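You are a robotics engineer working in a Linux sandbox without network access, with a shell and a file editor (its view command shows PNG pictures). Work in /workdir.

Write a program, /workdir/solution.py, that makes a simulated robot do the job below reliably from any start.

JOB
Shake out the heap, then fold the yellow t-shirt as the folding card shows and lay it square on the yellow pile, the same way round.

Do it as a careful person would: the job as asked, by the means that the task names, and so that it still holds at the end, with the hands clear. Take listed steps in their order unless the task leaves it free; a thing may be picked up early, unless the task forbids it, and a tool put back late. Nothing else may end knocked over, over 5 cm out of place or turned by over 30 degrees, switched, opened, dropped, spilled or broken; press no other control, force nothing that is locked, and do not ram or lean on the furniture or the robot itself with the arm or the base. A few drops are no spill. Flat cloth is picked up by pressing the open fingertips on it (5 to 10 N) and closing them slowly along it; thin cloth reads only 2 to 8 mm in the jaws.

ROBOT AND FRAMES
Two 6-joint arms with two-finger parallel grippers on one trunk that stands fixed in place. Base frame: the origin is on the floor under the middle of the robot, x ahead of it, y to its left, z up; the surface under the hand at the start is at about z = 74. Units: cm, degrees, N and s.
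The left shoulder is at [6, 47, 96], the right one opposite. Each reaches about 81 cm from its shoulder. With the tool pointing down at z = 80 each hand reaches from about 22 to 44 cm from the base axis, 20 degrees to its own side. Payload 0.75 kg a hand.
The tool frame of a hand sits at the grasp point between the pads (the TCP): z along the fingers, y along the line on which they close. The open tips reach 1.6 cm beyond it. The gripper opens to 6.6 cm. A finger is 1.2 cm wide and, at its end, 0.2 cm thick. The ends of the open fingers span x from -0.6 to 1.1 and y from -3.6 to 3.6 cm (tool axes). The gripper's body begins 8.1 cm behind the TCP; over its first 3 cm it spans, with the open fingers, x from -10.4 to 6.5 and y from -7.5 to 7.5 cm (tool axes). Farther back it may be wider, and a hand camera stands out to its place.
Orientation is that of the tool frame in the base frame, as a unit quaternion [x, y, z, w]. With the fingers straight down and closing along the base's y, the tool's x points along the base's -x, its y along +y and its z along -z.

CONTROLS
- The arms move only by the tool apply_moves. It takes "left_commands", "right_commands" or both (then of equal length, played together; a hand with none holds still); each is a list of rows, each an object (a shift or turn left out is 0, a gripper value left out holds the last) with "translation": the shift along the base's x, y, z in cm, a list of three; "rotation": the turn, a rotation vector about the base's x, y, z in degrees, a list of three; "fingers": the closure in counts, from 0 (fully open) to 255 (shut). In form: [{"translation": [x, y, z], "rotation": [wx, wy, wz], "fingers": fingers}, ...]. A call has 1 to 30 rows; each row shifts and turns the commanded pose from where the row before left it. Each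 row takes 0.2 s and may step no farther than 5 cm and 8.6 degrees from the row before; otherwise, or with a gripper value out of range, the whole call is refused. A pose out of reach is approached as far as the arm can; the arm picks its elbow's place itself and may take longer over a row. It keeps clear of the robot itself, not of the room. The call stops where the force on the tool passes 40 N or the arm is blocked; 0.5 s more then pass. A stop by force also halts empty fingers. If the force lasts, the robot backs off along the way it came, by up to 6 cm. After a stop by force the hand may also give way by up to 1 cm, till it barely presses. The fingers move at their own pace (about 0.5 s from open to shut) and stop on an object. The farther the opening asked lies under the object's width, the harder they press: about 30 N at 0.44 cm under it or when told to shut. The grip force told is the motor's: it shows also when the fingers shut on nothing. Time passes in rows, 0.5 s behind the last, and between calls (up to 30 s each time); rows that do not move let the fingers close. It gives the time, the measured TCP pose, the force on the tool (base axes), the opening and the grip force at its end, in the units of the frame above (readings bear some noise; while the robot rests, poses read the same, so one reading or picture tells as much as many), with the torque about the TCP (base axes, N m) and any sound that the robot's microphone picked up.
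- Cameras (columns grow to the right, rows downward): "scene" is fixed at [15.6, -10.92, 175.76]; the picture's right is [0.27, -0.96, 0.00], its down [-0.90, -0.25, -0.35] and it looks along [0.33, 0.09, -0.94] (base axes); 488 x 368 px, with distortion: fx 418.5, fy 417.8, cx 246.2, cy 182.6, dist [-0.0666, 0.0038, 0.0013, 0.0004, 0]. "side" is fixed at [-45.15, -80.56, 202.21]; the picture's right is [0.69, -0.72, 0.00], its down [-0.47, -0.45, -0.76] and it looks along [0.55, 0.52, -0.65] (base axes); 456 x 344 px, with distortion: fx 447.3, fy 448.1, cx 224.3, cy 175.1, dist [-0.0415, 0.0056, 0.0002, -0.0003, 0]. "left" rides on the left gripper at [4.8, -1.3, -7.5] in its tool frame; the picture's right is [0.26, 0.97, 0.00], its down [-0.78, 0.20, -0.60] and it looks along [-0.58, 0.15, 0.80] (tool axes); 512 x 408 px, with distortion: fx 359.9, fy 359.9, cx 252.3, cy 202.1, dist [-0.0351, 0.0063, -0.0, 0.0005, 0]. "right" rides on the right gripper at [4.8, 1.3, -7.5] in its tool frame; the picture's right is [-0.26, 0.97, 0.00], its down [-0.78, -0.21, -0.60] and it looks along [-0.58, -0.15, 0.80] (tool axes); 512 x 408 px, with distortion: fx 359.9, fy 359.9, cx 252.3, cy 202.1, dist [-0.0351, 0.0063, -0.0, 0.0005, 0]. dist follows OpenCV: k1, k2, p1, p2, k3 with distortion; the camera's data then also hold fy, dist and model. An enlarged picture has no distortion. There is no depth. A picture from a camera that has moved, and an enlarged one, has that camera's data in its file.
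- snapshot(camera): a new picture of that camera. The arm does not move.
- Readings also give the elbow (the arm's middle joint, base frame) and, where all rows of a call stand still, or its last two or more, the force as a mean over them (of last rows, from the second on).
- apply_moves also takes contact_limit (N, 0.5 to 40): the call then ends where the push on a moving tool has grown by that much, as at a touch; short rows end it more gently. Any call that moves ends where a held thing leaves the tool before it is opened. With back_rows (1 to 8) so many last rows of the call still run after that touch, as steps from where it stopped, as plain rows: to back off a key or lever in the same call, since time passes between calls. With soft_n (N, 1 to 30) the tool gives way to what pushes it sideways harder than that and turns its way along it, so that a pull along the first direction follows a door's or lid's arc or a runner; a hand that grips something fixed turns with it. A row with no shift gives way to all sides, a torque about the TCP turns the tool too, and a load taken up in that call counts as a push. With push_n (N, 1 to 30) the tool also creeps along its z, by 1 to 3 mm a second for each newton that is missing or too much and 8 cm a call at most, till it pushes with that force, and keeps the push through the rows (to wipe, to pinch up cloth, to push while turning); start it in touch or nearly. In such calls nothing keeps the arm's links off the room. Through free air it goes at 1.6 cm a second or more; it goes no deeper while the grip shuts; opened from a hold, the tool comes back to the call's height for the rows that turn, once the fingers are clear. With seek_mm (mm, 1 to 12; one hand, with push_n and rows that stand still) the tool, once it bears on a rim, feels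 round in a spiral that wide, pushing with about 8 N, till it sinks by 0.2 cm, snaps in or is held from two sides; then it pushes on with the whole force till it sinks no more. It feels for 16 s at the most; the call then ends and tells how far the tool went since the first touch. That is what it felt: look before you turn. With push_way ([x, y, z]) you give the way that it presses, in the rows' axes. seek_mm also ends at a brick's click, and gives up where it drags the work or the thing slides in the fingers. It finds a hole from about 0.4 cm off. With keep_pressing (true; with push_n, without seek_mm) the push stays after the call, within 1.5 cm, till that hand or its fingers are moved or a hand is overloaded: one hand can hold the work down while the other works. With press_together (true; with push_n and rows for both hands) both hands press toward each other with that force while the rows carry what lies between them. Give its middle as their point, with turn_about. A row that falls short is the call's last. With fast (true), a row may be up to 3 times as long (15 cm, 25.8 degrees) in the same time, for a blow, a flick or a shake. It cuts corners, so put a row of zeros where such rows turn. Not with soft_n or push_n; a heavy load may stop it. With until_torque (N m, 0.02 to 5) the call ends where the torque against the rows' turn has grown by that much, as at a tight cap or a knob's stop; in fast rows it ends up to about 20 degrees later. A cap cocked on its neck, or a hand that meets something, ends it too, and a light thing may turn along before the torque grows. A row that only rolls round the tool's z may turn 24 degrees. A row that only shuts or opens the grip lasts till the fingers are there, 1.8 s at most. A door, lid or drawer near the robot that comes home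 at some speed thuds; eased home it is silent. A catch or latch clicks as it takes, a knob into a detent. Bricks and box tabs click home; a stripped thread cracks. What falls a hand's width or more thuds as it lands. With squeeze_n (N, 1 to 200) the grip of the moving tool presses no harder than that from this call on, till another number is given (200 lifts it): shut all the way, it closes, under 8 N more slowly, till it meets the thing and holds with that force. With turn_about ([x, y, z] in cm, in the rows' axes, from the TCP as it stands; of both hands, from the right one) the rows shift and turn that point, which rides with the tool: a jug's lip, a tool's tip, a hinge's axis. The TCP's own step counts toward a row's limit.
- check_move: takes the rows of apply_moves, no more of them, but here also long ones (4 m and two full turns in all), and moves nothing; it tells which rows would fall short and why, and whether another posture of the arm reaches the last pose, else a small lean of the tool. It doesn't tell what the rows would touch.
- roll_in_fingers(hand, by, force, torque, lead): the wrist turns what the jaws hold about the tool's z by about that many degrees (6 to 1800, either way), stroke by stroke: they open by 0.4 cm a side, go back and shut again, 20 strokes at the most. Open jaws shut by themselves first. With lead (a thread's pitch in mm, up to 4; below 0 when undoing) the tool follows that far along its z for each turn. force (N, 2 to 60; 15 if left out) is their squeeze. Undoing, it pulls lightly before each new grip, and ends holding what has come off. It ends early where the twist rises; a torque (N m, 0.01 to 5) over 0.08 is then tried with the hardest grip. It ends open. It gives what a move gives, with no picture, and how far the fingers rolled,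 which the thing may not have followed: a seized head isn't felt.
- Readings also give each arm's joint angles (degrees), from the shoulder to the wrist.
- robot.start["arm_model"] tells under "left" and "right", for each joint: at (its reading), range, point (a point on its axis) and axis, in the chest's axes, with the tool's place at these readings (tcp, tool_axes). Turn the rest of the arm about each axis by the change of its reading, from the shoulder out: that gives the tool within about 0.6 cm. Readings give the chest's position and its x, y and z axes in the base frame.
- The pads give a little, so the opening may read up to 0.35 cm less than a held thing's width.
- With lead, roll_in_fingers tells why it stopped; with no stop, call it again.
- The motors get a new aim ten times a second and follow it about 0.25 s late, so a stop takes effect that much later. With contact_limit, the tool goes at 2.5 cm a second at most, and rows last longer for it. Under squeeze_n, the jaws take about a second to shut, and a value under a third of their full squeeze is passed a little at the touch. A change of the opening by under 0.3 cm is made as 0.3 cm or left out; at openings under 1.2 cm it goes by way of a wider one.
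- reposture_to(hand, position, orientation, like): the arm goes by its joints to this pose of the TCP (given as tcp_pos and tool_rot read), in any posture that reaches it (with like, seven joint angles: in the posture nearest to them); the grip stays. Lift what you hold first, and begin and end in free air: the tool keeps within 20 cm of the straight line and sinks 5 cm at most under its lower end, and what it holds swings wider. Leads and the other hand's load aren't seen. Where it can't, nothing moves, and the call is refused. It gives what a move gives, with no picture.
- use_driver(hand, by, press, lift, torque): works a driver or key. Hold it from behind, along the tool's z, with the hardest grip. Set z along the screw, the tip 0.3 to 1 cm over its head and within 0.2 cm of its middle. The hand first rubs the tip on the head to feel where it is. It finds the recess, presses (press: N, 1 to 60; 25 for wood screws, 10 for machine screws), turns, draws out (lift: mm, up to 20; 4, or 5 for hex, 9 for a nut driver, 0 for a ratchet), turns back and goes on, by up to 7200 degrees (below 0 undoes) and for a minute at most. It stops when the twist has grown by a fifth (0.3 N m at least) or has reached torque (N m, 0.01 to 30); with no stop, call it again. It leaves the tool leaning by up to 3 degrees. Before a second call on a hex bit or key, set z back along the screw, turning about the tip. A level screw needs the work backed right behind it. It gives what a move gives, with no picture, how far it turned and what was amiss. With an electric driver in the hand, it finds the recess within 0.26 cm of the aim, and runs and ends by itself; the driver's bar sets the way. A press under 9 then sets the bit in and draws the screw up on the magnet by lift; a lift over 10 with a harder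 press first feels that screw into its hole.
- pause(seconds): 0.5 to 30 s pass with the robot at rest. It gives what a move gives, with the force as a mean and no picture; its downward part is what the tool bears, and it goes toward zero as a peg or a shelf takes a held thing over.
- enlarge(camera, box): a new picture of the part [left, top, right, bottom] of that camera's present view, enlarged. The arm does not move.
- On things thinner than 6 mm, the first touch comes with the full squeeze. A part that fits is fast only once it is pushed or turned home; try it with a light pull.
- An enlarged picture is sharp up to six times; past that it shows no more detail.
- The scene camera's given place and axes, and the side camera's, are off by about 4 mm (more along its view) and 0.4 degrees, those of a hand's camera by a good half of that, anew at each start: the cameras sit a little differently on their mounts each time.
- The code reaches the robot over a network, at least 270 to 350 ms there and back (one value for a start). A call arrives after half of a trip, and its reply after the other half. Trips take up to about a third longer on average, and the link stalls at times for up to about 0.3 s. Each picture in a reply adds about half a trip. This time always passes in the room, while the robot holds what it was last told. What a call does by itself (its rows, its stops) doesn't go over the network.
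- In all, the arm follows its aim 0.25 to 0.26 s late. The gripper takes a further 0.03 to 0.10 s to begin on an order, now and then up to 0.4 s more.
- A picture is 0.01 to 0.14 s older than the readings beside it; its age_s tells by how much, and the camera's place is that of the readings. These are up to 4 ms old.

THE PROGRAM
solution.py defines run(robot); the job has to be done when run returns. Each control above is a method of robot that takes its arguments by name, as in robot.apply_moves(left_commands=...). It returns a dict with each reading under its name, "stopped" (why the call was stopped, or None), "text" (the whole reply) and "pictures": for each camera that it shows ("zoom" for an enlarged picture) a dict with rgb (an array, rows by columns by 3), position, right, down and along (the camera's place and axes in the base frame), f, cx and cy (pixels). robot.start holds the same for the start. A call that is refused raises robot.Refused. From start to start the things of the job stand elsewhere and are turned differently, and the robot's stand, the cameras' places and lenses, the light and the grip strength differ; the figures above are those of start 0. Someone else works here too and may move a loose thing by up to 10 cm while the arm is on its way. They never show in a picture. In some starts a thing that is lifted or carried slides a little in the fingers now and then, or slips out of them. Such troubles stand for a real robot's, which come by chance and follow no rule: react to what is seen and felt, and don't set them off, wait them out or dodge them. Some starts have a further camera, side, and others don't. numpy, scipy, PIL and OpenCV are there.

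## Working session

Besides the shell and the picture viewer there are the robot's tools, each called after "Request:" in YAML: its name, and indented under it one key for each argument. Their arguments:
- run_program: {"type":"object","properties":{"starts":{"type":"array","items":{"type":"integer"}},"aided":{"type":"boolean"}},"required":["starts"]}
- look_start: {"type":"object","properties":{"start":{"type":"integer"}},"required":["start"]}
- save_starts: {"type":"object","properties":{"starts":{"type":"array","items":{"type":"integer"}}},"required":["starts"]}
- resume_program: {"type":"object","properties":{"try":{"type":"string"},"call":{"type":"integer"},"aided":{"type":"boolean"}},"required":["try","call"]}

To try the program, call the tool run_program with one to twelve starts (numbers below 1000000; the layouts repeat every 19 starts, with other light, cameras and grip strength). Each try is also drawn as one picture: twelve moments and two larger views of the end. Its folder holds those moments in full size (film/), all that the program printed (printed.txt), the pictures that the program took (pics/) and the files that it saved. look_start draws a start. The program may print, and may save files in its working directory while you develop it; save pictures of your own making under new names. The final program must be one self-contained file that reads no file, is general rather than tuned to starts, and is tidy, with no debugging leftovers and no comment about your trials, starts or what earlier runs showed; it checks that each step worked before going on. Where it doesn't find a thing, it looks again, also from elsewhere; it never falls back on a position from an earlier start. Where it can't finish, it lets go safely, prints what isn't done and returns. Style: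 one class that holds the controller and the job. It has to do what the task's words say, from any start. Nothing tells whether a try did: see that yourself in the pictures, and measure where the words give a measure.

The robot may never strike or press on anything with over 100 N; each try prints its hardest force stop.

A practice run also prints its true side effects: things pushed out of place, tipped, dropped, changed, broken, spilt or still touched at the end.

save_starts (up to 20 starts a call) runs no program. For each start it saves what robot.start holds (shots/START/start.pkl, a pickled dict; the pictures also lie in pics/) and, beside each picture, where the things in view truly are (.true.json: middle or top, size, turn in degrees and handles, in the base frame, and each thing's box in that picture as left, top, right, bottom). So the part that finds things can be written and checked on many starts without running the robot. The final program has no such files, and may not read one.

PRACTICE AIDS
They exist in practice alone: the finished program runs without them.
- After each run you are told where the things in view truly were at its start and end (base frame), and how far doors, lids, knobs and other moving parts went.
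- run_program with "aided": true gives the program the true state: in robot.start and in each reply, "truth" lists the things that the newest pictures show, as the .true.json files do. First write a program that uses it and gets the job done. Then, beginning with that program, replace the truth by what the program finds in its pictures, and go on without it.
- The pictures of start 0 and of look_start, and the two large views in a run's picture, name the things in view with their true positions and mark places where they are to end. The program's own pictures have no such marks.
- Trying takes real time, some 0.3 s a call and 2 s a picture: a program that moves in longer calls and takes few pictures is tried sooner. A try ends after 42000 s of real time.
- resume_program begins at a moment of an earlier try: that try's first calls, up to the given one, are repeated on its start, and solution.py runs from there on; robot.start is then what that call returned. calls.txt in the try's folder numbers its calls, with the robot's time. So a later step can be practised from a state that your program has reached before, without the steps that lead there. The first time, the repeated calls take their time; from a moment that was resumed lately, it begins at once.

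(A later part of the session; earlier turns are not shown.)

```bash
cd /workdir && ls && wc -l solution.py src/*.py dev/wrap.py dev/v2.py && cat dev/v2.py
```

```text
__pycache__
dev
pics
runs
shots
solution.py
src
start0
tmp
  1225 solution.py
   399 src/a_base.py
   693 src/b_job.py
   107 dev/wrap.py
    26 dev/v2.py
  2450 total

WALL = 6300
SOFT = ('did not fold',)
STARTS = [0, 1, 2, 3, 5, 6, 8, 9, 11, 15, 17, 26]
def variant(start):
    i = STARTS.index(start) if start in STARTS else 0
    edge = dict(closing=0, opening=2.6, margin=0.3, inset=0.9)
    over = dict(closing=0, opening=3.0, margin=-0.4, inset=0.9)
    return dict(UNWIND=[-135, -90, 90][i % 3], SLANT=[0, 6][i % 2], DRAG=[3, 7][i // 6], SLACK=[1.5, 3, 4.5][i // 2 % 3],
                NEAR=[(0, 2, 'plain'), (0, 1.8, 'spread')][i // 3 % 2],
                FAR=[(30, 4.5, 'plain'), (30, 2.2, 'wipe'), (30, 2.5, 'plain')][i % 3],
                LAY_PINCH=edge, SIDE_PINCH=[edge, over][i // 3 % 2],
                HEM_PINCH=[dict(closing=90), dict(closing=90, opening=2.8, margin=0.4, inset=1.0)][i % 2],
                STACK_HANDS=('left',) if i % 4 == 1 else HANDS, STACK_RELEASE=['plain', 'spread'][i // 4 % 2],
                EDGE_PINCH=dict(closing=90, opening=4.0, margin=0.0) if i % 4 in (1, 2) else dict(closing=90))
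def main(d):
    for attempt in range(3):
        try:
            if not attempt: d.survey()
            d.shake_out(); d.fold_near_side(); d.fold_far_side(); d.fold_hem(); d.stack(); d.return_pile()
            break
        except RuntimeError as e:
            say('!! AGAIN', e)
            if time.time() - d.t0 > 3000: return d.look()
            d.give_up_grip()
    d.closeup('end', d.pile, 20, PILE_TOP, ('scene', 'side')); say('  T', d.T)
```

```bash
cd /workdir && cat src/a_base.py
```

```text
"""Shake out a t-shirt, fold it as the card shows and lay it square on its pile.

Lengths are in cm and angles in degrees. A hand's pose is six numbers: the place
of its fingertips, the lean of its fingers (a vector in the table's plane) and
its twist (the bearing of the side that faces away from its camera).
"""
from contextlib import suppress
from itertools import islice, product
from types import SimpleNamespace

import cv2
import numpy as np
from scipy import ndimage
from scipy.spatial import cKDTree
from scipy.spatial.transform import Rotation
from scipy.stats import siegelslopes

HANDS = ('left', 'right')
TABLE = 74.0
UP, RISE = np.eye(3)[2], np.eye(6)[2]
ROBOT_FRONT = 19.4
SHOULDER = {'left': np.array([6.0, 47.0, 96.0]), 'right': np.array([6.0, -47.0, 96.0])}
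PARKED = {'left': (20, 62, 104), 'right': (20, -66, 104)}
UPPER_ARM, FOREARM, HAND, FINGERTIP = 30.6, 30.0, 21.6, 1.6
FULL_OPENING, PLAIN_SPEED = 6.6, 4.5
FINGERS_DOWN = Rotation.from_quat([0, 1, 0, 0])
LEANS = np.array(sorted(np.arange(-60, 130.5, 0.5), key=abs))

# Likely errors: five joints of each arm, then the scene camera's place and direction.
ERROR_SIZES = np.r_[np.radians([1.5, 1.0, 1.0, 3.5, 2.0] * 2), [0.4] * 3, np.radians([0.4] * 3)]

# The flat shirt, as (across, toward the collar) from the middle between its sleeve tips.
HALF_OUTLINE = np.array([(0, 10.6), (5.8, 12.5), (14.7, 8.8), (21, 5), (26, 0),
                         (21, -7.8), (17, -7), (16, -35), (0, -35)])
OUTLINE = np.vstack([HALF_OUTLINE, HALF_OUTLINE[-2:0:-1] * (-1, 1)])
SLEEVE_TIP, HEM_CORNER = HALF_OUTLINE[4], HALF_OUTLINE[7]

# A folded shirt, as (across, toward the collar) from its middle.
FOLDED_HALF = np.array([10.1, 12.2])
PRINT_BELOW_MIDDLE = 3.1
PILE_TOP = TABLE + 4.1

# Pictures are redrawn as top views on this grid.
PIXELS, FAR_LEFT, GRID_SHAPE = 5, np.array([90.0, 65.0]), (400, 680)


def expect(condition, complaint):
    if not condition:
        raise RuntimeError(complaint)


def norm(v):
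    return np.linalg.norm(v, axis=-1)


def unit(v):
    return np.asarray(v, float) / np.maximum(norm(v), 1e-9)[..., None]


def heading(angle):
    return np.stack([np.cos(np.radians(angle)), np.sin(np.radians(angle))], -1)


def bearing(v):
    return np.degrees(np.arctan2(v[1], v[0]))


def wrap(angle, period=360):
    return (angle + period / 2) % period - period / 2


def at(point, z):
    return np.array([point[0], point[1], z], float)


def axes(angle):
    """Rows: a shirt's across and collar directions, when its collar points along angle."""
    return np.array([heading(angle + 90), heading(angle)])


def place(local, frame):
    """From a shirt's own coordinates to the table's; frame is (x, y, collar bearing)."""
    return frame[:2] + np.asarray(local) @ axes(frame[2])


def local(points, frame):
    return (np.asarray(points)[..., :2] - frame[:2]) @ axes(frame[2]).T


# ---------------------------------------------------------------- arm geometry

def swing(lean):
    lean = np.asarray(lean, float)
    return Rotation.from_rotvec(np.stack([lean[..., 1], -lean[..., 0], 0 * lean[..., 0]], -1), degrees=True)


def lean_of(direction):
    return unit(direction[:2]) * np.degrees(np.arctan2(norm(direction[:2]), -direction[2]))


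def orientation(pose):
    return swing(pose[3:5]) * Rotation.from_euler('z', pose[5], degrees=True) * FINGERS_DOWN


def outward(hand, point):
    return bearing(np.asarray(point)[:2] - SHOULDER[hand][:2])


def limbs(hand, tip, direction):
    """The wrist as seen from the shoulder, and the forearm's direction."""
    wrist = tip - HAND * direction - SHOULDER[hand]
    span = norm(wrist)
    bend = np.arccos(np.clip((FOREARM ** 2 + span ** 2 - UPPER_ARM ** 2) / (2 * FOREARM * span), -1, 1))
    pitch = (np.arctan2(wrist[..., 2], norm(wrist[..., :2])) - bend)[..., None]
    return wrist, np.concatenate([unit(wrist[..., :2]) * np.cos(pitch), np.sin(pitch)], -1)


def arm_can(hand, tip, leans, stretch=57.5):
    """For each lean: the arm reaches tip, and its wrist stays bent downward."""
    direction = swing(leans).apply(-UP)
    wrist, forearm = limbs(hand, tip, direction)
    straight = (direction * forearm).sum(-1)
    downward = (np.cross(forearm, direction) * np.cross(UP, wrist)).sum(-1) > 0
    return ((norm(wrist) <= stretch) & (norm(wrist[..., :2]) > 14) & downward
            & (straight < np.cos(np.radians(15))) & (straight > -0.4))


def within_reach(hand, pose):
    """The nearest pose that the arm can take: leaning first, and only then falling short."""
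    pose = np.array(pose, float)
    for _ in range(200):
        away = pose[:3] - SHOULDER[hand]
        leans = pose[3:5] + LEANS[:, None] * unit(away[:2])
        for stretch in (57.5, 58.2, 58.8):
            possible = arm_can(hand, pose[:3], leans, stretch)
            if possible.any():
                pose[3:5] = leans[possible.argmax()]
                return pose
        pose[:2] -= 0.25 * unit(away[:2]) * np.sign(norm(away) - 45)
    return pose


def bulk(hand, pose):
    """Balls that enclose a gripper and its forearm: their middles and radii."""
    rotation = orientation(pose)
    wrist, forearm = limbs(hand, pose[:3], rotation.apply(UP))
    gripper = pose[:3] + rotation.apply([(0, 0, -11), (0, 0, -16), (-7, 0, -12)])
    middles = np.vstack([gripper, SHOULDER[hand] + wrist - np.array([[0], [8], [16]]) * forearm])
    return middles, np.array([6.3, 6.3, 3.5, 5, 4.5, 4.5])


def clearance(one, other):
    return (norm(one[0][:, None] - other[0]) - one[1][:, None] - other[1]).min()


def resampled(route, where, marks=None):
    marks = np.linspace(0, 1, len(route)) if marks is None else marks
    return np.stack([np.interp(where, marks, column) for column in np.transpose(route)], -1)


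def arc(start, end, height):
    """Poses from start to end along half an ellipse."""
    angle = np.linspace(0, np.pi, 13)[1:, None]
    return start + (end - start) * (1 - np.cos(angle)) / 2 + np.sin(angle) * height * RISE


def error_terms(hand, tip, direction, camera):
    """How errors of the arms' joints and of the camera's mount shift a hand in the picture, and turn it."""
    wrist, forearm = limbs(hand, tip, direction)
    level = unit(np.cross(UP, wrist))
    joint_axes = np.array([UP, level, level, forearm, unit(np.cross(forearm, direction))])
    pivots = SHOULDER[hand] + np.array([0 * UP, 0 * UP, wrist - FOREARM * forearm, wrist, wrist])
    own = slice(5 * HANDS.index(hand), 5 * HANDS.index(hand) + 5)
    shift, turn = np.zeros((2, 3, len(ERROR_SIZES)))
    shift[:, own], turn[:, own] = np.cross(joint_axes, tip - pivots).T, joint_axes.T
    ray = tip - camera
    shift[:, 10:] = np.hstack([np.eye(3), np.cross(np.eye(3), ray).T])
    return shift[:2] - np.outer(ray[:2] / ray[2], shift[2]), turn


def fit_errors(terms, measured):
    """The most plausible errors that explain the measurements; stray ones count for little."""
    terms, measured = np.array(terms) * ERROR_SIZES / 0.12, np.array(measured) / 0.12
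    weight = np.ones(len(measured))
    for _ in range(10):
        errors = np.linalg.solve(terms.T * weight @ terms + np.eye(len(ERROR_SIZES)), terms.T * weight @ measured)
        weight = 1 / (1 + ((terms @ errors - measured) / 2) ** 2)
    return errors * ERROR_SIZES


# ---------------------------------------------------------------- pictures

def to_cell(points):
    return ((FAR_LEFT - np.asarray(points)[..., :2]) * PIXELS)[..., ::-1]


def from_cell(cells):
    return FAR_LEFT - np.asarray(cells)[..., ::-1] / PIXELS


GRID = from_cell(np.stack(np.meshgrid(np.arange(GRID_SHAPE[1]), np.arange(GRID_SHAPE[0])), -1))


def sample(image, points):
    cells = np.moveaxis(to_cell(points)[..., ::-1], -1, 0)
    return ndimage.map_coordinates(image.astype(np.float32), cells.reshape(2, -1), order=1).reshape(cells.shape[1:])


def disc(radius):
    size = 2 * round(radius * PIXELS) + 1
    return cv2.getStructuringElement(cv2.MORPH_ELLIPSE, (size, size))


def grow(mask, radius):
    return cv2.dilate(mask.astype(np.uint8), disc(radius)) > 0


def shrink(mask, radius):
    return cv2.erode(mask.astype(np.uint8), disc(radius)) > 0


def depth_in(mask):
    """Distance from the mask's border: positive inside it, negative outside."""
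    inside, outside = (cv2.distanceTransform(m.astype(np.uint8), cv2.DIST_L2, 5) for m in (mask, ~mask))
    return (inside - outside - np.where(mask, 0.5, -0.5)) / PIXELS


def largest(mask):
    labels, count = ndimage.label(mask)
    return labels == 1 + np.bincount(labels.ravel())[1:].argmax() if count else mask


def border(mask):
    return mask & ~ndimage.binary_erosion(mask)


def project(picture, points):
    offset = np.asarray(points, float) - picture['position']
    x, y = (offset @ picture[axis] / (offset @ picture['along']) for axis in ('right', 'down'))
    if picture.get('dist') is not None:
        k1, k2, p1, p2, k3 = picture['dist']
        r2 = x * x + y * y
        gain = 1 + k1 * r2 + k2 * r2 ** 2 + k3 * r2 ** 3
        x, y = (x * gain + 2 * p1 * x * y + p2 * (r2 + 2 * x * x),
                y * gain + p1 * (r2 + 2 * y * y) + 2 * p2 * x * y)
    return np.stack([picture['f'] * x + picture['cx'], picture.get('fy', picture['f']) * y + picture['cy']], -1)


def wood_tint(green, tint, seen):
    """The table's tint at each brightness: it fades where sunlight nearly blinds the camera."""
    even = ndimage.maximum_filter(green, 7) - ndimage.minimum_filter(green, 7) < 0.13 * green
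    plain = seen & even & (green > 60)
    counts = np.histogram2d(green[plain], tint[plain], [np.arange(0, 261, 4), np.arange(0.1, 0.581, 0.01)])[0]
    counts = ndimage.gaussian_filter(counts, (0.7, 1.2))
    first, commonest = np.unravel_index(counts.argmax(), counts.shape)
    ridge = np.zeros(len(counts))
    for levels in (range(first, len(counts)), range(first, -1, -1)):
        index = commonest
        for level in levels:
            lowest = max(index - 4, 0)
            near = counts[level, lowest:index + 4]
            if near.max() > 4:
                index = lowest + near.argmax()
            ridge[level] = 0.105 + 0.01 * index
    return np.interp(green, np.arange(2, 260, 4), ndimage.gaussian_filter1d(ridge, 1))


def top_view(picture, z=TABLE + 0.4):
    """The picture as seen from straight above at height z, sorted by colour."""
    points = np.dstack([GRID, np.full(GRID_SHAPE, z)])
    pixels = project(picture, points).astype(np.float32)
    ahead = unit(points - picture['position']) @ picture['along'] > 0.6
    seen = ahead & ((pixels > 1) & (pixels < np.array(picture['rgb'].shape[1::-1]) - 2)).all(-1)
    rgb = cv2.remap(picture['rgb'], pixels[..., 0], pixels[..., 1], cv2.INTER_LINEAR, borderMode=cv2.BORDER_REPLICATE)
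    red, green, blue = np.moveaxis(cv2.GaussianBlur(rgb.astype(np.float32), (0, 0), 0.9) + 2, -1, 0)
    tint = np.log(green / blue)
    excess = tint - wood_tint(green, tint, seen)
    white = max(np.percentile(green[seen], 99.9), 215)
    warm = seen & (red > 0.97 * green)
    yellow = warm & (green > 30) & (excess > np.clip(0.0033 * (white - green), 0.035, 0.19))
    wood = warm & ~yellow & (green > 45) & (excess > -0.13) & (tint > 0.14)
    purple = seen & (tint < -0.12) & (red > 1.1 * green)
    return SimpleNamespace(rgb=rgb, green=green, seen=seen, yellow=yellow, wood=wood, purple=purple)


def find_fingertips(picture, tip, rotation):
    """Where an enlarged picture shows the end of the shut fingers, at the height of tip."""
    red, _, blue = np.moveaxis(cv2.GaussianBlur(picture['rgb'].astype(np.float32), (0, 0), 1.5) + 2, -1, 0)
    warmth, background = np.log(red / blue), np.percentile(red, 70)
    darkest = red <= np.percentile(red, 5)
    grey = (abs(warmth - np.median(warmth[darkest]) - 0.05) < 0.3) & (red < 0.72 * background)
    pixels = np.argwhere(largest(ndimage.binary_opening(grey, iterations=2)))[:, ::-1]
    if len(pixels) < 200:
        return None
    origin, behind, beside = project(picture, [tip, tip - rotation.apply(UP), tip + rotation.apply([1, 0, 0])])
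    basis = np.array([origin - behind, beside - origin])
    along, across = np.linalg.solve(basis.T, (pixels - origin).T)
    end = np.sort(along)[-10]
    across = across[abs(along - end + 0.5) < 0.08]
    if len(across) < 5 or not 1.05 < np.ptp(across) < 2.0:
        return None
    u, v = origin + np.array([end, (across.min() + across.max()) / 2 + 0.1]) @ basis
    ray = (np.array(picture['along']) + np.array(picture['right']) * (u - picture['cx']) / picture['f']
           + np.array(picture['down']) * (v - picture['cy']) / picture['f'])
    found = picture['position'] + ray * (tip[2] - picture['position'][2]) / ray[2]
    return found[:2] if norm(found - tip) < 4.5 else None


def find_front_edge(view):
    """The table's front edge, as its distance from the robot and the bearing of its normal.

    It is the clearest straight change of colour between the robot and the cloth.
    """
    red, green, blue = np.moveaxis(np.log(view.rgb + 4.0), -1, 0)
    cloth = largest(shrink(view.yellow, 1))
    angles, distances, along = np.arange(-54.0, 55.0), np.arange(16, 48, 0.25), np.arange(-50.0, 50.0)
    lines = np.array([distances[:, None, None] * heading(a) + along[:, None] * heading(a + 90) for a in angles])
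    wood = sample(view.wood & shrink(view.seen, 1.5) & ~grow(cloth, 2), lines)[:, 8:] > 0.5
    change = 0
    for shade, step in ((green, 0.3), (red - green, 0.05), (green - blue, 0.2)):
        values = sample(shade, lines)
        change += (np.clip((values[:, 6:-2] - values[:, 2:-6]) / step, -1, 1) * wood).sum(-1) ** 2
    distances = distances[4:-4]
    possible = (distances > ROBOT_FRONT) & (distances < (GRID[cloth] @ heading(angles).T).min(0, initial=40)[:, None])
    score = change * distances * possible * (change == ndimage.maximum_filter(change, (5, 9)))
    row, column = np.unravel_index(score.argmax(), score.shape)
    return distances[column], angles[row]


def find_folded(view, near=None):
    """The frame of the folded shirt whose print shows in a view at its height, or None."""
    cloth = ndimage.binary_fill_holes(view.yellow | view.purple)
    evidence = ndimage.gaussian_filter(cloth.astype(np.float32) - (~cloth & view.wood), 1.5)
    steps = np.linspace(-1, 1, 13)[:, None]
    sides = [(steps * (0, 8) + (9.8 * sign, 0), (sign, 0)) for sign in (1, -1)]
    sides += [(steps * (7.5, 0) + (0, 11.6 * sign - 0.3), (0, sign)) for sign in (1, -1)]
    rim, away = np.vstack([p for p, _ in sides]), np.repeat([d for _, d in sides], len(steps), 0)
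    offsets = np.linspace(0.3, 2.1, 7)[:, None, None] * away
    labels, count = ndimage.label(view.purple & cloth)
    best, best_score = None, 0.45
    for label in range(1, count + 1):
        spot = GRID[labels == label]
        if not 18 < len(spot) / PIXELS ** 2 < 42 or (near is not None and norm(spot.mean(0) - near[:2]) > 20):
            continue
        frames = np.array([np.r_[spot.mean(0) + PRINT_BELOW_MIDDLE * heading(a), a] for a in np.arange(-180, 180, 0.5)])
        contrast = sample(evidence, np.array([[place(rim - offsets, f), place(rim + offsets, f)] for f in frames]))
        score = ndimage.gaussian_filter1d((contrast[:, 0] - contrast[:, 1]).mean((1, 2)) / 2, 3, mode='wrap')
        if score.max() > best_score:
            best, best_score = frames[score.argmax()], score.max()
    return best


def register(points, outline, frame, hold_turn=0.0):
    """Fit a frame so that the points lie on the outline. Returns it and the points' distances."""
    tree, frame = cKDTree(outline), np.array(frame, float)
    for scale in np.geomspace(4, 0.7, 60):
        own = local(points, frame)
        distance, nearest = tree.query(own)
        weight = 1 / (1 + (distance / scale) ** 2)
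        weight /= weight.sum()
        here, there = own - weight @ own, outline[nearest] - weight @ outline[nearest]
        turn = np.arctan2(weight @ (here[:, 0] * there[:, 1] - here[:, 1] * there[:, 0]),
                          weight @ (here * there).sum(-1) + hold_turn)
        middle = place(weight @ own, frame)
        frame[2] += np.degrees(turn)
        frame[:2] = middle - (weight @ outline[nearest]) @ axes(frame[2])
    return frame, distance


def traced(polygon, step=0.2):
    """Points all along a closed polygon."""
    return np.vstack([np.linspace(a, b, int(norm(b - a) / step) + 1, endpoint=False)
                      for a, b in zip(polygon, np.roll(polygon, -1, 0))])


def furthest(points, direction):
    """The corner of a set of points that lies furthest in a direction."""
    reach = points @ unit(direction)
    return points[reach > reach.max() - 0.25].mean(0)


def loose_corner(shirt):
    """The far corner of the part that sticks out furthest from the body of the cloth."""
    radius = min(5.0, 0.8 * depth_in(shirt).max())
    body = largest(grow(shrink(shirt, radius), radius))
    length = -depth_in(body) * shirt
    end = GRID.reshape(-1, 2)[length.argmax()]
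    part = shirt & (length > 0.4 * length.max()) & (norm(GRID - end) < 9)
    return furthest(GRID[part], unit(end - GRID[body].mean(0)) + (0.9, 0))


def half_spans(frame):
    """How far a folded shirt reaches from its middle along the table's x and y."""
    return FOLDED_HALF @ abs(axes(frame[2]))


def after_push(frame, way, length, turn):
    """Where a folded shirt gets to if it is pushed along the bearing way while it turns steadily."""
    return frame + np.r_[length * heading(way + turn / 2), turn]
```

```bash
cd /workdir && head -c 29000 src/b_job.py
```

```text
class ShirtFolder:
    """The controller and the job."""

    def __init__(self, robot):
        self.robot, self.state = robot, robot.start
        self.scene = robot.start['pictures']['scene']
        self.errors = np.zeros(len(ERROR_SIZES))
        self.aim, self.sent, self.held = {}, {}, {}
        self.view = self.shirt = self.rim = self.free = self.edge = self.right_limit = None
        self.frame = self.pile = self.pile_home = None
        for hand in HANDS:
            self.resync(hand)

    # ------------------------------------------------------------ moving

    def call(self, control, **arguments):
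        reply = getattr(self.robot, control)(**arguments)
        if 'left_tcp_pos' in reply:
            self.state = reply
        return reply

    def reading(self, hand):
        rotation = Rotation.from_quat(self.state[hand + '_tool_rot'])
        direction = rotation.apply(UP)
        tip, lean = self.state[hand + '_tcp_pos'] + FINGERTIP * direction, lean_of(direction)
        twist = bearing((swing(lean).inv() * rotation).apply([-1, 0, 0]))
        return np.r_[tip, lean, outward(hand, tip) + wrap(twist - outward(hand, tip))]

    def error(self, hand, pose):
        """What a pose that the motors read lacks, to be the pose that the scene camera sees."""
        direction = swing(pose[3:5]).apply(-UP)
        shift, turn = error_terms(hand, pose[:3], direction, self.scene['position'])
        turned = Rotation.from_rotvec(turn @ self.errors).apply(direction)
        return np.r_[shift @ self.errors, 0, lean_of(turned) - pose[3:5], 0]

    def where(self, hand):
        return self.reading(hand) + self.error(hand, self.reading(hand))

    def for_motors(self, hand, pose):
        return within_reach(hand, pose - self.error(hand, within_reach(hand, pose)))

    def resync(self, hand):
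        self.sent[hand], self.aim[hand] = self.reading(hand), self.where(hand)

    def made_up(self, hand):
        """The aim that makes up for how far the soft arm trails its command."""
        return self.aim[hand] + np.r_[np.clip(self.sent[hand] - self.reading(hand), -2.2, 2.2)[:3], 0, 0, 0]

    def raised(self, hands, height):
        return {hand: self.aim[hand] + height * RISE for hand in hands}

    def carrying(self, hand, point, lean=(0, 0), twist=None):
        """A pose at point, twisted as asked or as now, as far as that is easy on the wrist."""
        twist = self.aim[hand][5] if twist is None else twist
        return np.r_[point, lean, np.clip(twist, outward(hand, point) - 150, outward(hand, point) + 150)]

    def rows(self, leg, hands, speed):
        """Rows for one leg: it may name poses for hands, an opening and a least number of rows."""
        routes = {hand: np.vstack([self.aim[hand], leg.get(hand, self.aim[hand])]) for hand in hands}
        count = max(len(route) + int(norm(np.diff(route * (3, 3, 3, 1, 1, 1), axis=0)).sum() / 6)
                    for route in routes.values())
        paths = {hand: np.array([self.sent[hand]] + [self.for_motors(hand, pose) if hand in leg else self.sent[hand]
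                                                     for pose in resampled(route, np.linspace(0, 1, count)[1:])])
                 for hand, route in routes.items()}
        steps = np.diff(list(paths.values()), axis=1)
        turns = (norm(steps[..., 3:5]) + abs(steps[..., 5])) / (21 if speed > PLAIN_SPEED else 7.5)
        effort = np.r_[0, np.cumsum(np.maximum(norm(steps[..., :3]) / speed, turns).max(0) + 1e-6)]
        marks = np.linspace(0, effort[-1], 1 + max(int(np.ceil(effort[-1])), leg.get('rows', 1)))
        rows = {}
        for hand in hands:
            poses = resampled(paths[hand], marks, effort)
            turned = Rotation.concatenate([orientation(pose) for pose in poses])
            shifts = np.diff(poses[:, :3] - FINGERTIP * turned.apply(UP), axis=0)
            rotations = (turned[1:] * turned[:-1].inv()).as_rotvec(degrees=True)
            rows[hand] = [{'translation': shift.tolist(), 'rotation': rotation.tolist()}
                          for shift, rotation in zip(shifts, rotations)]
            if 'opening' in leg:
                rows[hand][0]['fingers'] = round(255 * (1 - leg['opening'] / FULL_OPENING))
            self.aim[hand], self.sent[hand] = routes[hand][-1], poses[-1]
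        return rows

    def move(self, *legs, speed=PLAIN_SPEED, **options):
        """Play legs one after another; speed is in cm a row. Raises if stopped or if a grip is lost."""
        hands = [hand for hand in HANDS if any(hand in leg for leg in legs)]
        parts = [self.rows(leg, hands, leg.get('speed', speed)) for leg in legs]
        rows = {hand + '_commands': [row for part in parts for row in part[hand]] for hand in hands}
        if max(leg.get('speed', speed) for leg in legs) > PLAIN_SPEED:
            options['fast'] = True
        for first in range(0, len(rows[hands[0] + '_commands']), 30):
            self.call('apply_moves', **{name: some[first:first + 30] for name, some in rows.items()}, **options)
            if self.state['stopped']:
                break
        astray = [hand for hand in hands if norm((self.sent[hand] - self.reading(hand))[:3]) > 4.5]
        for hand in hands if self.state['stopped'] else astray:
            self.resync(hand)
        for hand in [hand for hand in self.held if self.state[hand + '_gripper_width'] < 0.02]:
            del self.held[hand]
            raise RuntimeError(f'the shirt slipped from the {hand} hand')
        expect(not self.state['stopped'], f"a move was stopped ({self.state['stopped']})")
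        expect(not astray, 'a hand did not get where it was sent')

    def park(self, *hands):
        hands = hands or HANDS
        self.move({hand: self.aim[hand] + max(88 - self.aim[hand][2], 0) * RISE for hand in hands},
                  {hand: np.r_[PARKED[hand], 0, 0, outward(hand, PARKED[hand])] for hand in hands}, speed=12)

    def let_go(self, *hands, onward=(0, 0)):
        """Open the hands, lift them off the cloth and take them out of the view.

        With onward, they first stroke over the cloth by that much.
        """
        for hand in hands:
            self.held.pop(hand, None)
        stroked = {hand: self.aim[hand] + np.r_[onward, 0, 0, 0, 0] for hand in hands}
        self.move({'opening': 3.5, 'rows': 2}, stroked, {hand: pose + 7 * RISE for hand, pose in stroked.items()}, speed=3)
        self.park(*hands)

    def press(self, hands, force, opening, sink):
        """Press the fingertips down, and open or shut them along the cloth."""
        self.move({hand: self.made_up(hand) - sink * RISE for hand in hands}, {'rows': 3}, {'opening': opening},
                  push_n=force, push_way=[0, 0, -1], squeeze_n=60)
        for hand in hands:
            self.sent[hand][2] = self.aim[hand][2] = self.reading(hand)[2] - 0.6

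    def set_down(self, hands, how, way):
        if how == 'spread':
            self.held.clear()
            self.press(hands, 3, 4.0, 0.5)
        else:
            self.move({hand: self.made_up(hand) for hand in hands})
        self.let_go(*hands, onward=5 * way * (how == 'wipe'))

    def shake(self, *hands):
        down, up = self.raised(hands, -12), self.raised(hands, 0)
        self.move(down, {}, up, {}, down, {}, up, {}, speed=14)

    # ------------------------------------------------------------ looking

    def snapshot(self, camera):
        return self.call('snapshot', camera=camera)['pictures'][camera]

    def look(self):
        """Find the pile, the shirt, and the part of the shirt's rim that shows against the table."""
        self.scene = self.snapshot('scene')
        self.view = view = top_view(self.scene)
        if 'left' not in self.held:
            pile = find_folded(top_view(self.scene, PILE_TOP), self.pile)
            self.pile = self.pile if pile is None else pile
        cloth = ndimage.binary_fill_holes(view.yellow | view.purple) & (GRID[..., 0] > ROBOT_FRONT)
        dark = view.green < 0.6 * ndimage.maximum_filter(view.green, 5 * PIXELS)
        hidden = grow(shrink(~cloth & (dark | ~view.wood), 0.4), 1.2)
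        for z in (TABLE, PILE_TOP) if self.pile is not None else ():
            camera = np.array(self.scene['position'])
            spots = camera[:2] + (GRID - camera[:2]) * (camera[2] - z) / (camera[2] - TABLE)
            cover = (abs(local(spots, self.pile)) < FOLDED_HALF + 0.8).all(-1)
            cloth, hidden = cloth & ~cover, hidden | grow(cover, 0.6)
        self.shirt = grow(largest(shrink(cloth, 0.6)), 1.0) & cloth
        self.rim = GRID[border(self.shirt) & ~hidden]

    def find_shirt(self):
        for _ in range(3):
            self.look()
            if self.shirt.sum() > 100 * PIXELS ** 2:
                return
        raise RuntimeError('the shirt is not to be seen')

    def survey(self):
        """Find the pile and the free part of the table, and learn where the hands truly are."""
        self.park()
        self.find_shirt()
        if self.pile is None:
            raise RuntimeError('the yellow pile is not to be seen')
        self.edge, turn = find_front_edge(self.view)
        if abs(turn) > 15:
            raise RuntimeError('the table does not lie in reach of both hands')
        self.free = self.view.wood | self.view.yellow | self.view.purple
        self.right_limit = self.find_right_limit()
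        self.calibrate()
        if not sample(self.view.seen, [(self.edge + 8, self.right_limit - 4), (50, self.right_limit - 4)]).all():
            for y in (-25, -40, -55):
                self.move({'right': np.r_[24, y, 102, -15, 0, 0], 'opening': 0}, {}, speed=10)
                self.free |= self.view_from_hand('right').wood & ~shrink(self.view.seen, 1)
            self.right_limit = self.find_right_limit()
            self.park('right')

    def view_from_hand(self, hand):
        picture, pose = dict(self.snapshot(hand)), self.reading(hand)
        error = self.error(hand, pose)
        turn = orientation(pose + error) * orientation(pose).inv()
        picture['position'] = pose[:3] + error[:3] + turn.apply(picture['position'] - pose[:3])
        for axis in ('right', 'down', 'along'):
            picture[axis] = turn.apply(picture[axis])
        return top_view(picture)

    def obstacles(self):
        return GRID[grow(shrink(~self.free, 1.0), 1.0) & (GRID[..., 0] > self.edge + 4)]

    def find_right_limit(self):
        x, y = self.obstacles().T
        return y[(x < 54) & (y < min(-10, GRID[self.shirt][:, 1].min() - 2))].max(initial=-65)

    def far_limit(self, right, left):
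        """Where the free table ends, ahead of the robot, between two values of y."""
        x, y = self.obstacles().T
        return x[(x > 52) & (y > right) & (y < left)].min(initial=90)

    def pile_side(self):
        return self.pile[1] - half_spans(self.pile)[1] - 0.7

    def showing_poses(self, hand):
        """Varied poses in which the scene camera sees the fingertips from the side, over the table."""
        random, camera = np.random.default_rng(0), np.array(self.scene['position'])
        side = 1 if hand == 'left' else -1
        low, high = np.array([33, -15, 88]), np.array([min(52, self.far_limit(-20, 30) - 12), 32, 92])
        backdrop = shrink(ndimage.binary_fill_holes(self.free) & (GRID[..., 0] > self.edge), 3)
        for _ in range(6000):
            tip = random.uniform(low, high) * (1, side, 1)
            lean = random.uniform(15, 55) * heading(random.uniform(0, 360))
            pose = np.r_[tip, lean, outward(hand, tip) + random.uniform(-50, 50)]
            sight = orientation(pose).inv().apply(unit(camera - tip))
            if (abs(sight[1]) > 0.7 and -0.6 < sight[0] < 0.2 and arm_can(hand, tip, lean[None])[0]
                    and sample(backdrop, camera + (tip - camera) * (camera[2] - TABLE) / (camera[2] - tip[2])) > 0.5):
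                yield pose

    def calibrate(self):
        """Fit the arms' errors to where the scene camera sees the fingertips."""
        terms, measured = [], []
        for hand in HANDS:
            wanted = len(measured) + 2 * 11
            for pose in islice(self.showing_poses(hand), 25):
                self.move({hand: pose, 'opening': 0}, {}, speed=10)
                tip, rotation = self.reading(hand)[:3], orientation(self.reading(hand))
                pixels = project(self.scene, tip + 6 * np.array([(1, 0, 0), (-1, 0, 0), (0, 1, 0), (0, -1, 0)]))
                box = np.clip([pixels.min(0), pixels.max(0)], 0, self.scene['rgb'].shape[1::-1]).astype(int)
                picture = self.call('enlarge', camera='scene', box=box.ravel().tolist())['pictures']['zoom']
                seen = find_fingertips(picture, tip, rotation)
                if seen is not None:
                    terms.extend(error_terms(hand, tip, rotation.apply(UP), self.scene['position'])[0])
                    measured.extend(seen - tip[:2])
                if len(measured) == wanted:
                    break
            self.park(hand)
        if measured:
            self.errors = fit_errors(terms, measured)
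        for hand in HANDS:
            self.aim[hand] = self.sent[hand] + self.error(hand, self.sent[hand])

    # ------------------------------------------------------------ gripping cloth

    def pinches(self, hand, corner, deeper=0.0, closing=None, opening=3.5, margin=0.6, inset=1.2, least_turn=-96):
        """Poses near a corner with both fingertips level on the cloth, each with its cost and bulk.

        closing is the bearing along which the fingers should close; margin and inset are
        how far inside the rim the fingertips and the middle between them must be.
        """
        depth, leans = depth_in(self.shirt) - deeper, np.arange(-10, 47, 2.0)
        spots = GRID[(norm(GRID - corner) < 5.5 + 2 * deeper) & (depth >= inset) & (GRID[..., 0] > self.edge + 1.2)][::2]
        error = self.error(hand, within_reach(hand, np.r_[corner, TABLE, 0, 0, 0]))[:3]
        for turn in np.arange(least_turn, 101, 8.0):
            twist = outward(hand, corner) + turn
            jaw = heading(twist + 90) * opening / 2
            fit = spots[np.minimum(sample(depth, spots + jaw), sample(depth, spots - jaw)) >= margin]
            tips = np.column_stack([fit, np.full(len(fit), TABLE)])
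            askew = 0 if closing is None else abs(wrap(twist + 90 - closing, 180))
            cost = norm(fit - corner)[:, None] + 0.02 * abs(leans) + 0.003 * abs(turn) + 0.03 * askew
            cost[~arm_can(hand, tips[:, None] - error, leans[:, None] * heading(twist), 58.2)] = np.inf
            if np.isfinite(cost).any():
                spot, lean = np.unravel_index(cost.argmin(), cost.shape)
                pose = np.r_[tips[spot], leans[lean] * heading(twist), twist]
                yield SimpleNamespace(cost=cost.min(), pose=pose, bulk=bulk(hand, pose))

    def plan_pinch(self, corners, deeper=0.0, **manner):
        """The best poses for the hands at their corners that keep the arms apart, or None."""
        options = [self.pinches(hand, corner, deeper, **manner) for hand, corner in corners.items()]
        holding = [bulk(hand, self.aim[hand]) for hand in self.held]
        for choice in sorted(product(*options), key=lambda some: sum(option.cost for option in some)):
            arms = holding + [option.bulk for option in choice]
            if len(arms) < 2 or clearance(*arms) > 0.5:
                return {hand: option.pose for hand, option in zip(corners, choice)}
        return None

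    def pinch(self, grips, opening, force, thickness):
        """Press the open fingertips on the cloth and close them along it."""
        def above(height):
            return {hand: grip + height * RISE for hand, grip in grips.items()}

        self.move({**above(12), 'opening': opening, 'speed': 12}, {}, {**above(1.8 + thickness), 'speed': 3.5})
        self.press(grips, force, 0, 0.9)

    def take(self, find_corners, opening=3.5, force=6, thickness=0.0, **manner):
        """Pinch the corners that are found for the hands; after a miss, look again and reach further in."""
        for attempt in range(4):
            corners = {hand: corner for hand, corner in find_corners().items() if hand not in self.held}
            opening = max(opening, 2.5 + 0.5 * attempt)
            grips = self.plan_pinch(corners, 0.4 * attempt, opening=opening, **manner)
            expect(grips, 'a corner of the shirt is out of reach')
            self.pinch(grips, opening, force, thickness)
            for hand in grips:
                if 0.14 < self.state[hand + '_gripper_width'] < 2:
                    self.held[hand] = self.where(hand)[:2] - corners[hand]
            missed = [hand for hand in grips if hand not in self.held]
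            if not missed:
                return
            self.let_go(*missed)
            self.find_shirt()
        raise RuntimeError('the fingers did not catch the cloth')

    # ------------------------------------------------------------ shaking out

    def shake_out(self):
        """Go from corner to corner until the hands hold one side of the shirt, and lay it face down."""
        self.take_loose_corner()
        for _ in range(5):
            self.hang_and_trail()
            self.take(lambda: {'left': furthest(GRID[self.shirt], (0, 1))})
            self.hang_and_drape()
            span = GRID[self.shirt][:, 1].min(), self.where('left')[1]
            self.take(lambda: {'right': furthest(GRID[self.shirt], heading(35))})
            sleeve_and_hem = self.where('right')[1] > np.average(span, weights=(0.55, 0.45))
            if sleeve_and_hem and self.lay_face_down():
                return
            if len(self.held) < 2:
                break
            self.move({'left': self.carrying('left', at(self.aim['left'] + (6, 0, 0, 0, 0, 0), TABLE + 2))})
            self.let_go('left')
        raise RuntimeError('the shirt did not come to lie open')

    def take_loose_corner(self):
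        self.find_shirt()
        corner = loose_corner(self.shirt)
        grips = self.plan_pinch({'right': corner})
        if grips is None or norm(grips['right'][:2] - corner) > 3.3:
            self.take(lambda: {'left': loose_corner(self.shirt)})
            x = max(38, self.edge + 12)
            route = [(x, 5, 112), (x, -14, 112), (x, -14, 94)]
            self.move({**self.raised(['left'], 8), 'speed': 4}, *({'left': self.carrying('left', p)} for p in route),
                      {'left': self.carrying('left', (x, 3, TABLE + 2)), 'speed': 4}, speed=7)
            self.let_go('left')
            self.find_shirt()
            self.take(lambda: {'right': furthest(GRID[self.shirt], (0, 1))})
        else:
            self.take(lambda: {'right': loose_corner(self.shirt)})

    def hang_and_trail(self):
        """Shake the shirt by one corner, then trail it over the table so that its lowest corner lies free."""
        x, first = max(40, self.edge + 14), min(self.pile_side() - 4, 10)
        last = max(first - 50, self.right_limit + 3)
        self.move({**self.raised(['right'], 8), 'speed': 4}, {'right': self.carrying('right', (41, -15, 142))}, speed=10)
        self.shake('right')
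        self.move({'right': self.carrying('right', (x, first, 132)), 'speed': 7}, {},
                  {'right': self.carrying('right', (x, first, 125))},
                  {'right': self.carrying('right', (x, last, TABLE + 65 - first + last))})
        self.find_shirt()

    def hang_and_drape(self):
        """Shake the shirt by two opposite corners and drape it so that a third lies free."""
        gap = np.clip(norm((self.where('left') - self.where('right'))[:3]) + 6, 30, 49.5)
        y = min(self.pile_side() - 3, max(8, self.right_limit + 55))

        def both(x, z, slack=0):
            return {'left': self.carrying('left', (x, y, z)), 'right': self.carrying('right', (x, y - gap + slack, z))}

        self.move({**self.raised(['left'], 6), 'speed': 3}, both(44, 100), both(46, 124), speed=8)
        self.shake(*HANDS)
        self.move(both(min(62, self.far_limit(y - gap + 10, y + 5) - 4), 109), both(self.edge + 4, 90),
                  both(self.edge + 3, TABLE + 3, 2))
        self.let_go('right')
        self.find_shirt()

    def lying_place(self):
        """The frame in which the flat shirt fits between the things on the table, its collar to the right."""
        y = max(self.right_limit + 49.5, min(self.pile_side() - 6, 6))
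        in_reach = SHOULDER['right'][0] + np.sqrt(max(72.5 ** 2 - (y - 1 - SHOULDER['right'][1]) ** 2, 0)) - 8.5
        x = max(self.edge + 13, min(40, in_reach, self.far_limit(y - 8, y + 4) - 22))
        return np.array([x, y + HEM_CORNER[1], -90.0])

    def lay_face_down(self):
        """Lay the shirt out by one side, then by the other, until it lies flat and face down."""
        self.lay_flat(self.FIRST_GAP, True)
        for turn in range(5):
            self.find_shirt()
            if not self.lies_open():
                return False
            if turn and (self.view.purple & self.shirt).sum() < 8 * PIXELS ** 2 and self.lies_flat():
                return True
            self.let_go(*HANDS)
            self.find_shirt()
            self.take(self.far_corners, **self.LAY_PINCH)
            left, right = self.own_grips().values()
            self.lay_flat(min(norm(left - right), norm((self.where('left') - self.where('right'))[:3]) + 2) - self.SLACK)
        return False

    def own_grips(self):
        """Where on the flat shirt the hands have just taken its far side."""
        return {hand: corner + axes(self.frame[2]) @ self.held[hand] for hand, corner in zip(HANDS, (HEM_CORNER, SLEEVE_TIP))}

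    def lay_flat(self, gap, shaken=False):
        """Hang the shirt by a sleeve and a hem corner, and unroll it on the table toward the robot."""
        self.frame = frame = self.lying_place()
        ends = {'left': place((-13.5, -33), frame), 'right': place((-23, 0), frame)}
        way = heading(frame[2] - 90 - self.SLANT)
        first, last = way @ place(SLEEVE_TIP, frame), way @ ends['right']
        ahead = min(61, self.far_limit(ends['left'][1] - 14, ends['left'][1] + 2) - 3)
        twists = {'left': self.aim['left'][5] + self.UNWIND * shaken, 'right': self.aim['right'][5]}

        def stage(contact, lift=0.0, back=0.0):
            points = {}
            for hand in HANDS:
                hanging = max(way @ ends[hand] - contact, 0)
                drag = self.DRAG * min((last - contact) / 22, 1)
                points[hand] = at(ends[hand] - way * (hanging + drag - back), TABLE + 1.5 + hanging + lift)
            left, right = points['left'], points['right']
            left[0] = min(left[0], ahead)
            right += max(ROBOT_FRONT + 1.5 - right[0], 0) * np.array([1, 0, 1.5])
            left, right = (within_reach(hand, np.r_[points[hand], 0, 0, 0])[:3] for hand in HANDS)
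            right[1] = left[1] - np.sqrt(max(gap ** 2 - (right - left)[0] ** 2 - (right - left)[2] ** 2, 400))
            return {hand: self.carrying(hand, point, twist=twists[hand]) for hand, point in zip(HANDS, (left, right))}

        self.move({**self.raised(HANDS, 5), 'speed': 3}, stage(first, 13, 24) if shaken else stage(first, 5), speed=7)
        if shaken:
            self.shake(*HANDS)
        stages = [stage(contact) for contact in np.linspace(first, last, 25)]
        self.move(stage(first, 5), {'rows': 2}, {hand: [poses[hand] for poses in stages] for hand in HANDS}, speed=4)

    SLANT, DRAG, FIRST_GAP, SLACK, UNWIND = 0, 5, 32, 2.5, 0

    def far_corners(self):
        own = local(GRID[self.shirt], self.frame)
        return {'left': place(furthest(own[own[:, 1] < -15], (1, -1)), self.frame),
                'right': place(furthest(own, (1, 0.1)), self.frame)}

    def lies_open(self):
        own = local(GRID[self.shirt], self.frame)
        if len(own) < 750 * PIXELS ** 2 or own[:, 1].min() > -20:
            return False
        corners = {hand: local(corner, self.frame) for hand, corner in self.far_corners().items()}
        return norm(corners['left'] - HEM_CORNER) < 18 and norm(corners['right'] - SLEEVE_TIP) < 12

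    def lies_flat(self):
        """Fit the frame to the shirt's body, and tell whether that has its proper shape."""
        for _ in range(2):
            u, v = local(self.rim, self.frame).T
            body = self.rim[(u > -12) & ((u < 15) | (v < -10))]
            self.frame, distances = register(body, traced(OUTLINE), self.frame)
        self.flatness = np.mean(distances < 1.2)
        return self.flatness > self.FLAT

    FLAT = 0.0

    # ------------------------------------------------------------ folding

    def edge_at(self, side, low, high):
        """Where the cloth ends on one side of the frame's middle line, between two places along it."""
        own = local(GRID[self.shirt], self.frame)
        return side * np.median([(side * own[abs(own[:, 1] - v) < 0.3, 0]).max(initial=0)
                                 for v in np.linspace(low, high, 9)])

    def side_edge(self, side):
        """How far from the middle line a side of the shirt runs, at the hem and at the sleeve."""
        u, v = local(self.rim, self.frame).T
        beside = (side * u > 6) & (v > -31) & (v < 6)
        expect(np.ptp(np.r_[v[beside], -12]) > 10, 'a side of the shirt is not to be seen')
        slope, at_sleeve = siegelslopes(side * u[beside], v[beside])
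        return np.array([at_sleeve - 33 * slope, at_sleeve])

    def fold_over(self, side, grips, lines, lean, height, release):
        """Fold a side in along a line that lies so far from the middle at the hem and at the sleeve.

        The hands stop short of the end, and go the rest of the way by what the camera sees.
        """
        across = side * axes(self.frame[2])[0]
        flaps = np.array([grips[hand][0] for hand in HANDS]) - lines
        ends = {hand: place((side * (line - flap + self.LOOP + short), grips[hand][1]), self.frame)
                for hand, line, flap, short in zip(HANDS, lines, flaps, (0, 2.5))}
        self.move({hand: arc(self.aim[hand], self.carrying(hand, at(ends[hand], TABLE + z), lean * across), 0.45 * flap + 1)
                   for hand, flap, z in zip(HANDS, flaps, (min(height, 2), height))}, speed=3)
        self.find_shirt()
        further = np.clip(1.8 * (self.side_edge(side) - lines), (-1, -1), (3, 6))
        self.move({hand: self.aim[hand] - np.r_[length * across, 0, 0, 0, 0] for hand, length in zip(HANDS, further)}, speed=2)
        self.set_down(HANDS, release, -across)
        self.find_shirt()
        expect(abs(self.side_edge(side) - lines).max() < 2, 'a side did not fold along its line')

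    LOOP, NEAR, FAR = 2.0, (0, 2, 'plain'), (30, 4, 'plain')
    LAY_PINCH = SIDE_PINCH = dict(closing=0, opening=2.6, margin=0.3, inset=0.9)
    HEM_PINCH = EDGE_PINCH = dict(closing=90)
    LINES = np.array([9.5, 10.3])

    def fold_near_side(self):
        grips = {'left': (13.5, -33.8), 'right': (23, -0.3)}
        self.fold_over(-1, grips, self.LINES, *self.NEAR)

    def fold_far_side(self):
        lines = np.clip(2 * self.LINES - self.side_edge(-1), 8.5, 12)
        self.take(self.far_corners, **self.SIDE_PINCH)
        grips = {hand: local(self.where(hand), self.frame) - (1, 0) for hand in HANDS}
        self.fold_over(1, grips, lines, *self.FAR)

    def lower_corners(self):
        own = local(GRID[self.shirt], self.frame)
        return {'left': place(furthest(own, (-1, -1)), self.frame), 'right': place(furthest(own, (1, -1)), self.frame)}

    def ends(self):
        """Where the cloth ends toward its hem and toward its collar."""
        own = local(GRID[self.shirt], self.frame)
        strips = [own[abs(own[:, 0] - u) < 0.3, 1] for u in np.linspace(-7, 7, 15)]
        return np.median([v.min(initial=0) for v in strips]), np.percentile([v.max(initial=0) for v in strips], 85)

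    def fold_hem(self):
        """Draw the strip by its hem to where both hands reach its collar, and fold the hem up to that."""
        (hem, collar), strip = self.ends(), local(self.rim, self.frame)
        offset = sum(self.edge_at(side, -4, 6) - self.edge_at(side, hem + 3, hem + 9) for side in (1, -1)) / 2
        self.take(self.lower_corners, thickness=0.5, **self.HEM_PINCH)
        own = {hand: local(self.where(hand), self.frame) for hand in HANDS}
        fold = collar - self.LENGTH
        goals = {hand: (u + offset, 2 * fold - v - self.HEM_SHORT) for hand, (u, v) in own.items()}
        grips, toward_hem = {hand: self.aim[hand].copy() for hand in HANDS}, -axes(self.frame[2])[1]

        def room(hand, point, reach):
            lengths = np.arange(0, 40, 0.25)
            return lengths[norm(point + lengths[:, None] * toward_hem - SHOULDER[hand][:2]) < reach]

        needed = room('left', place(goals['left'], self.frame), 68.5).min(initial=39)
        shift = min(room('right', grips['right'][:2], 75.5).max(initial=0), max(needed - 6, 0))
        height = np.clip((needed - shift + 4.3) / 0.72, 14, 27)
        self.move({hand: gr
```

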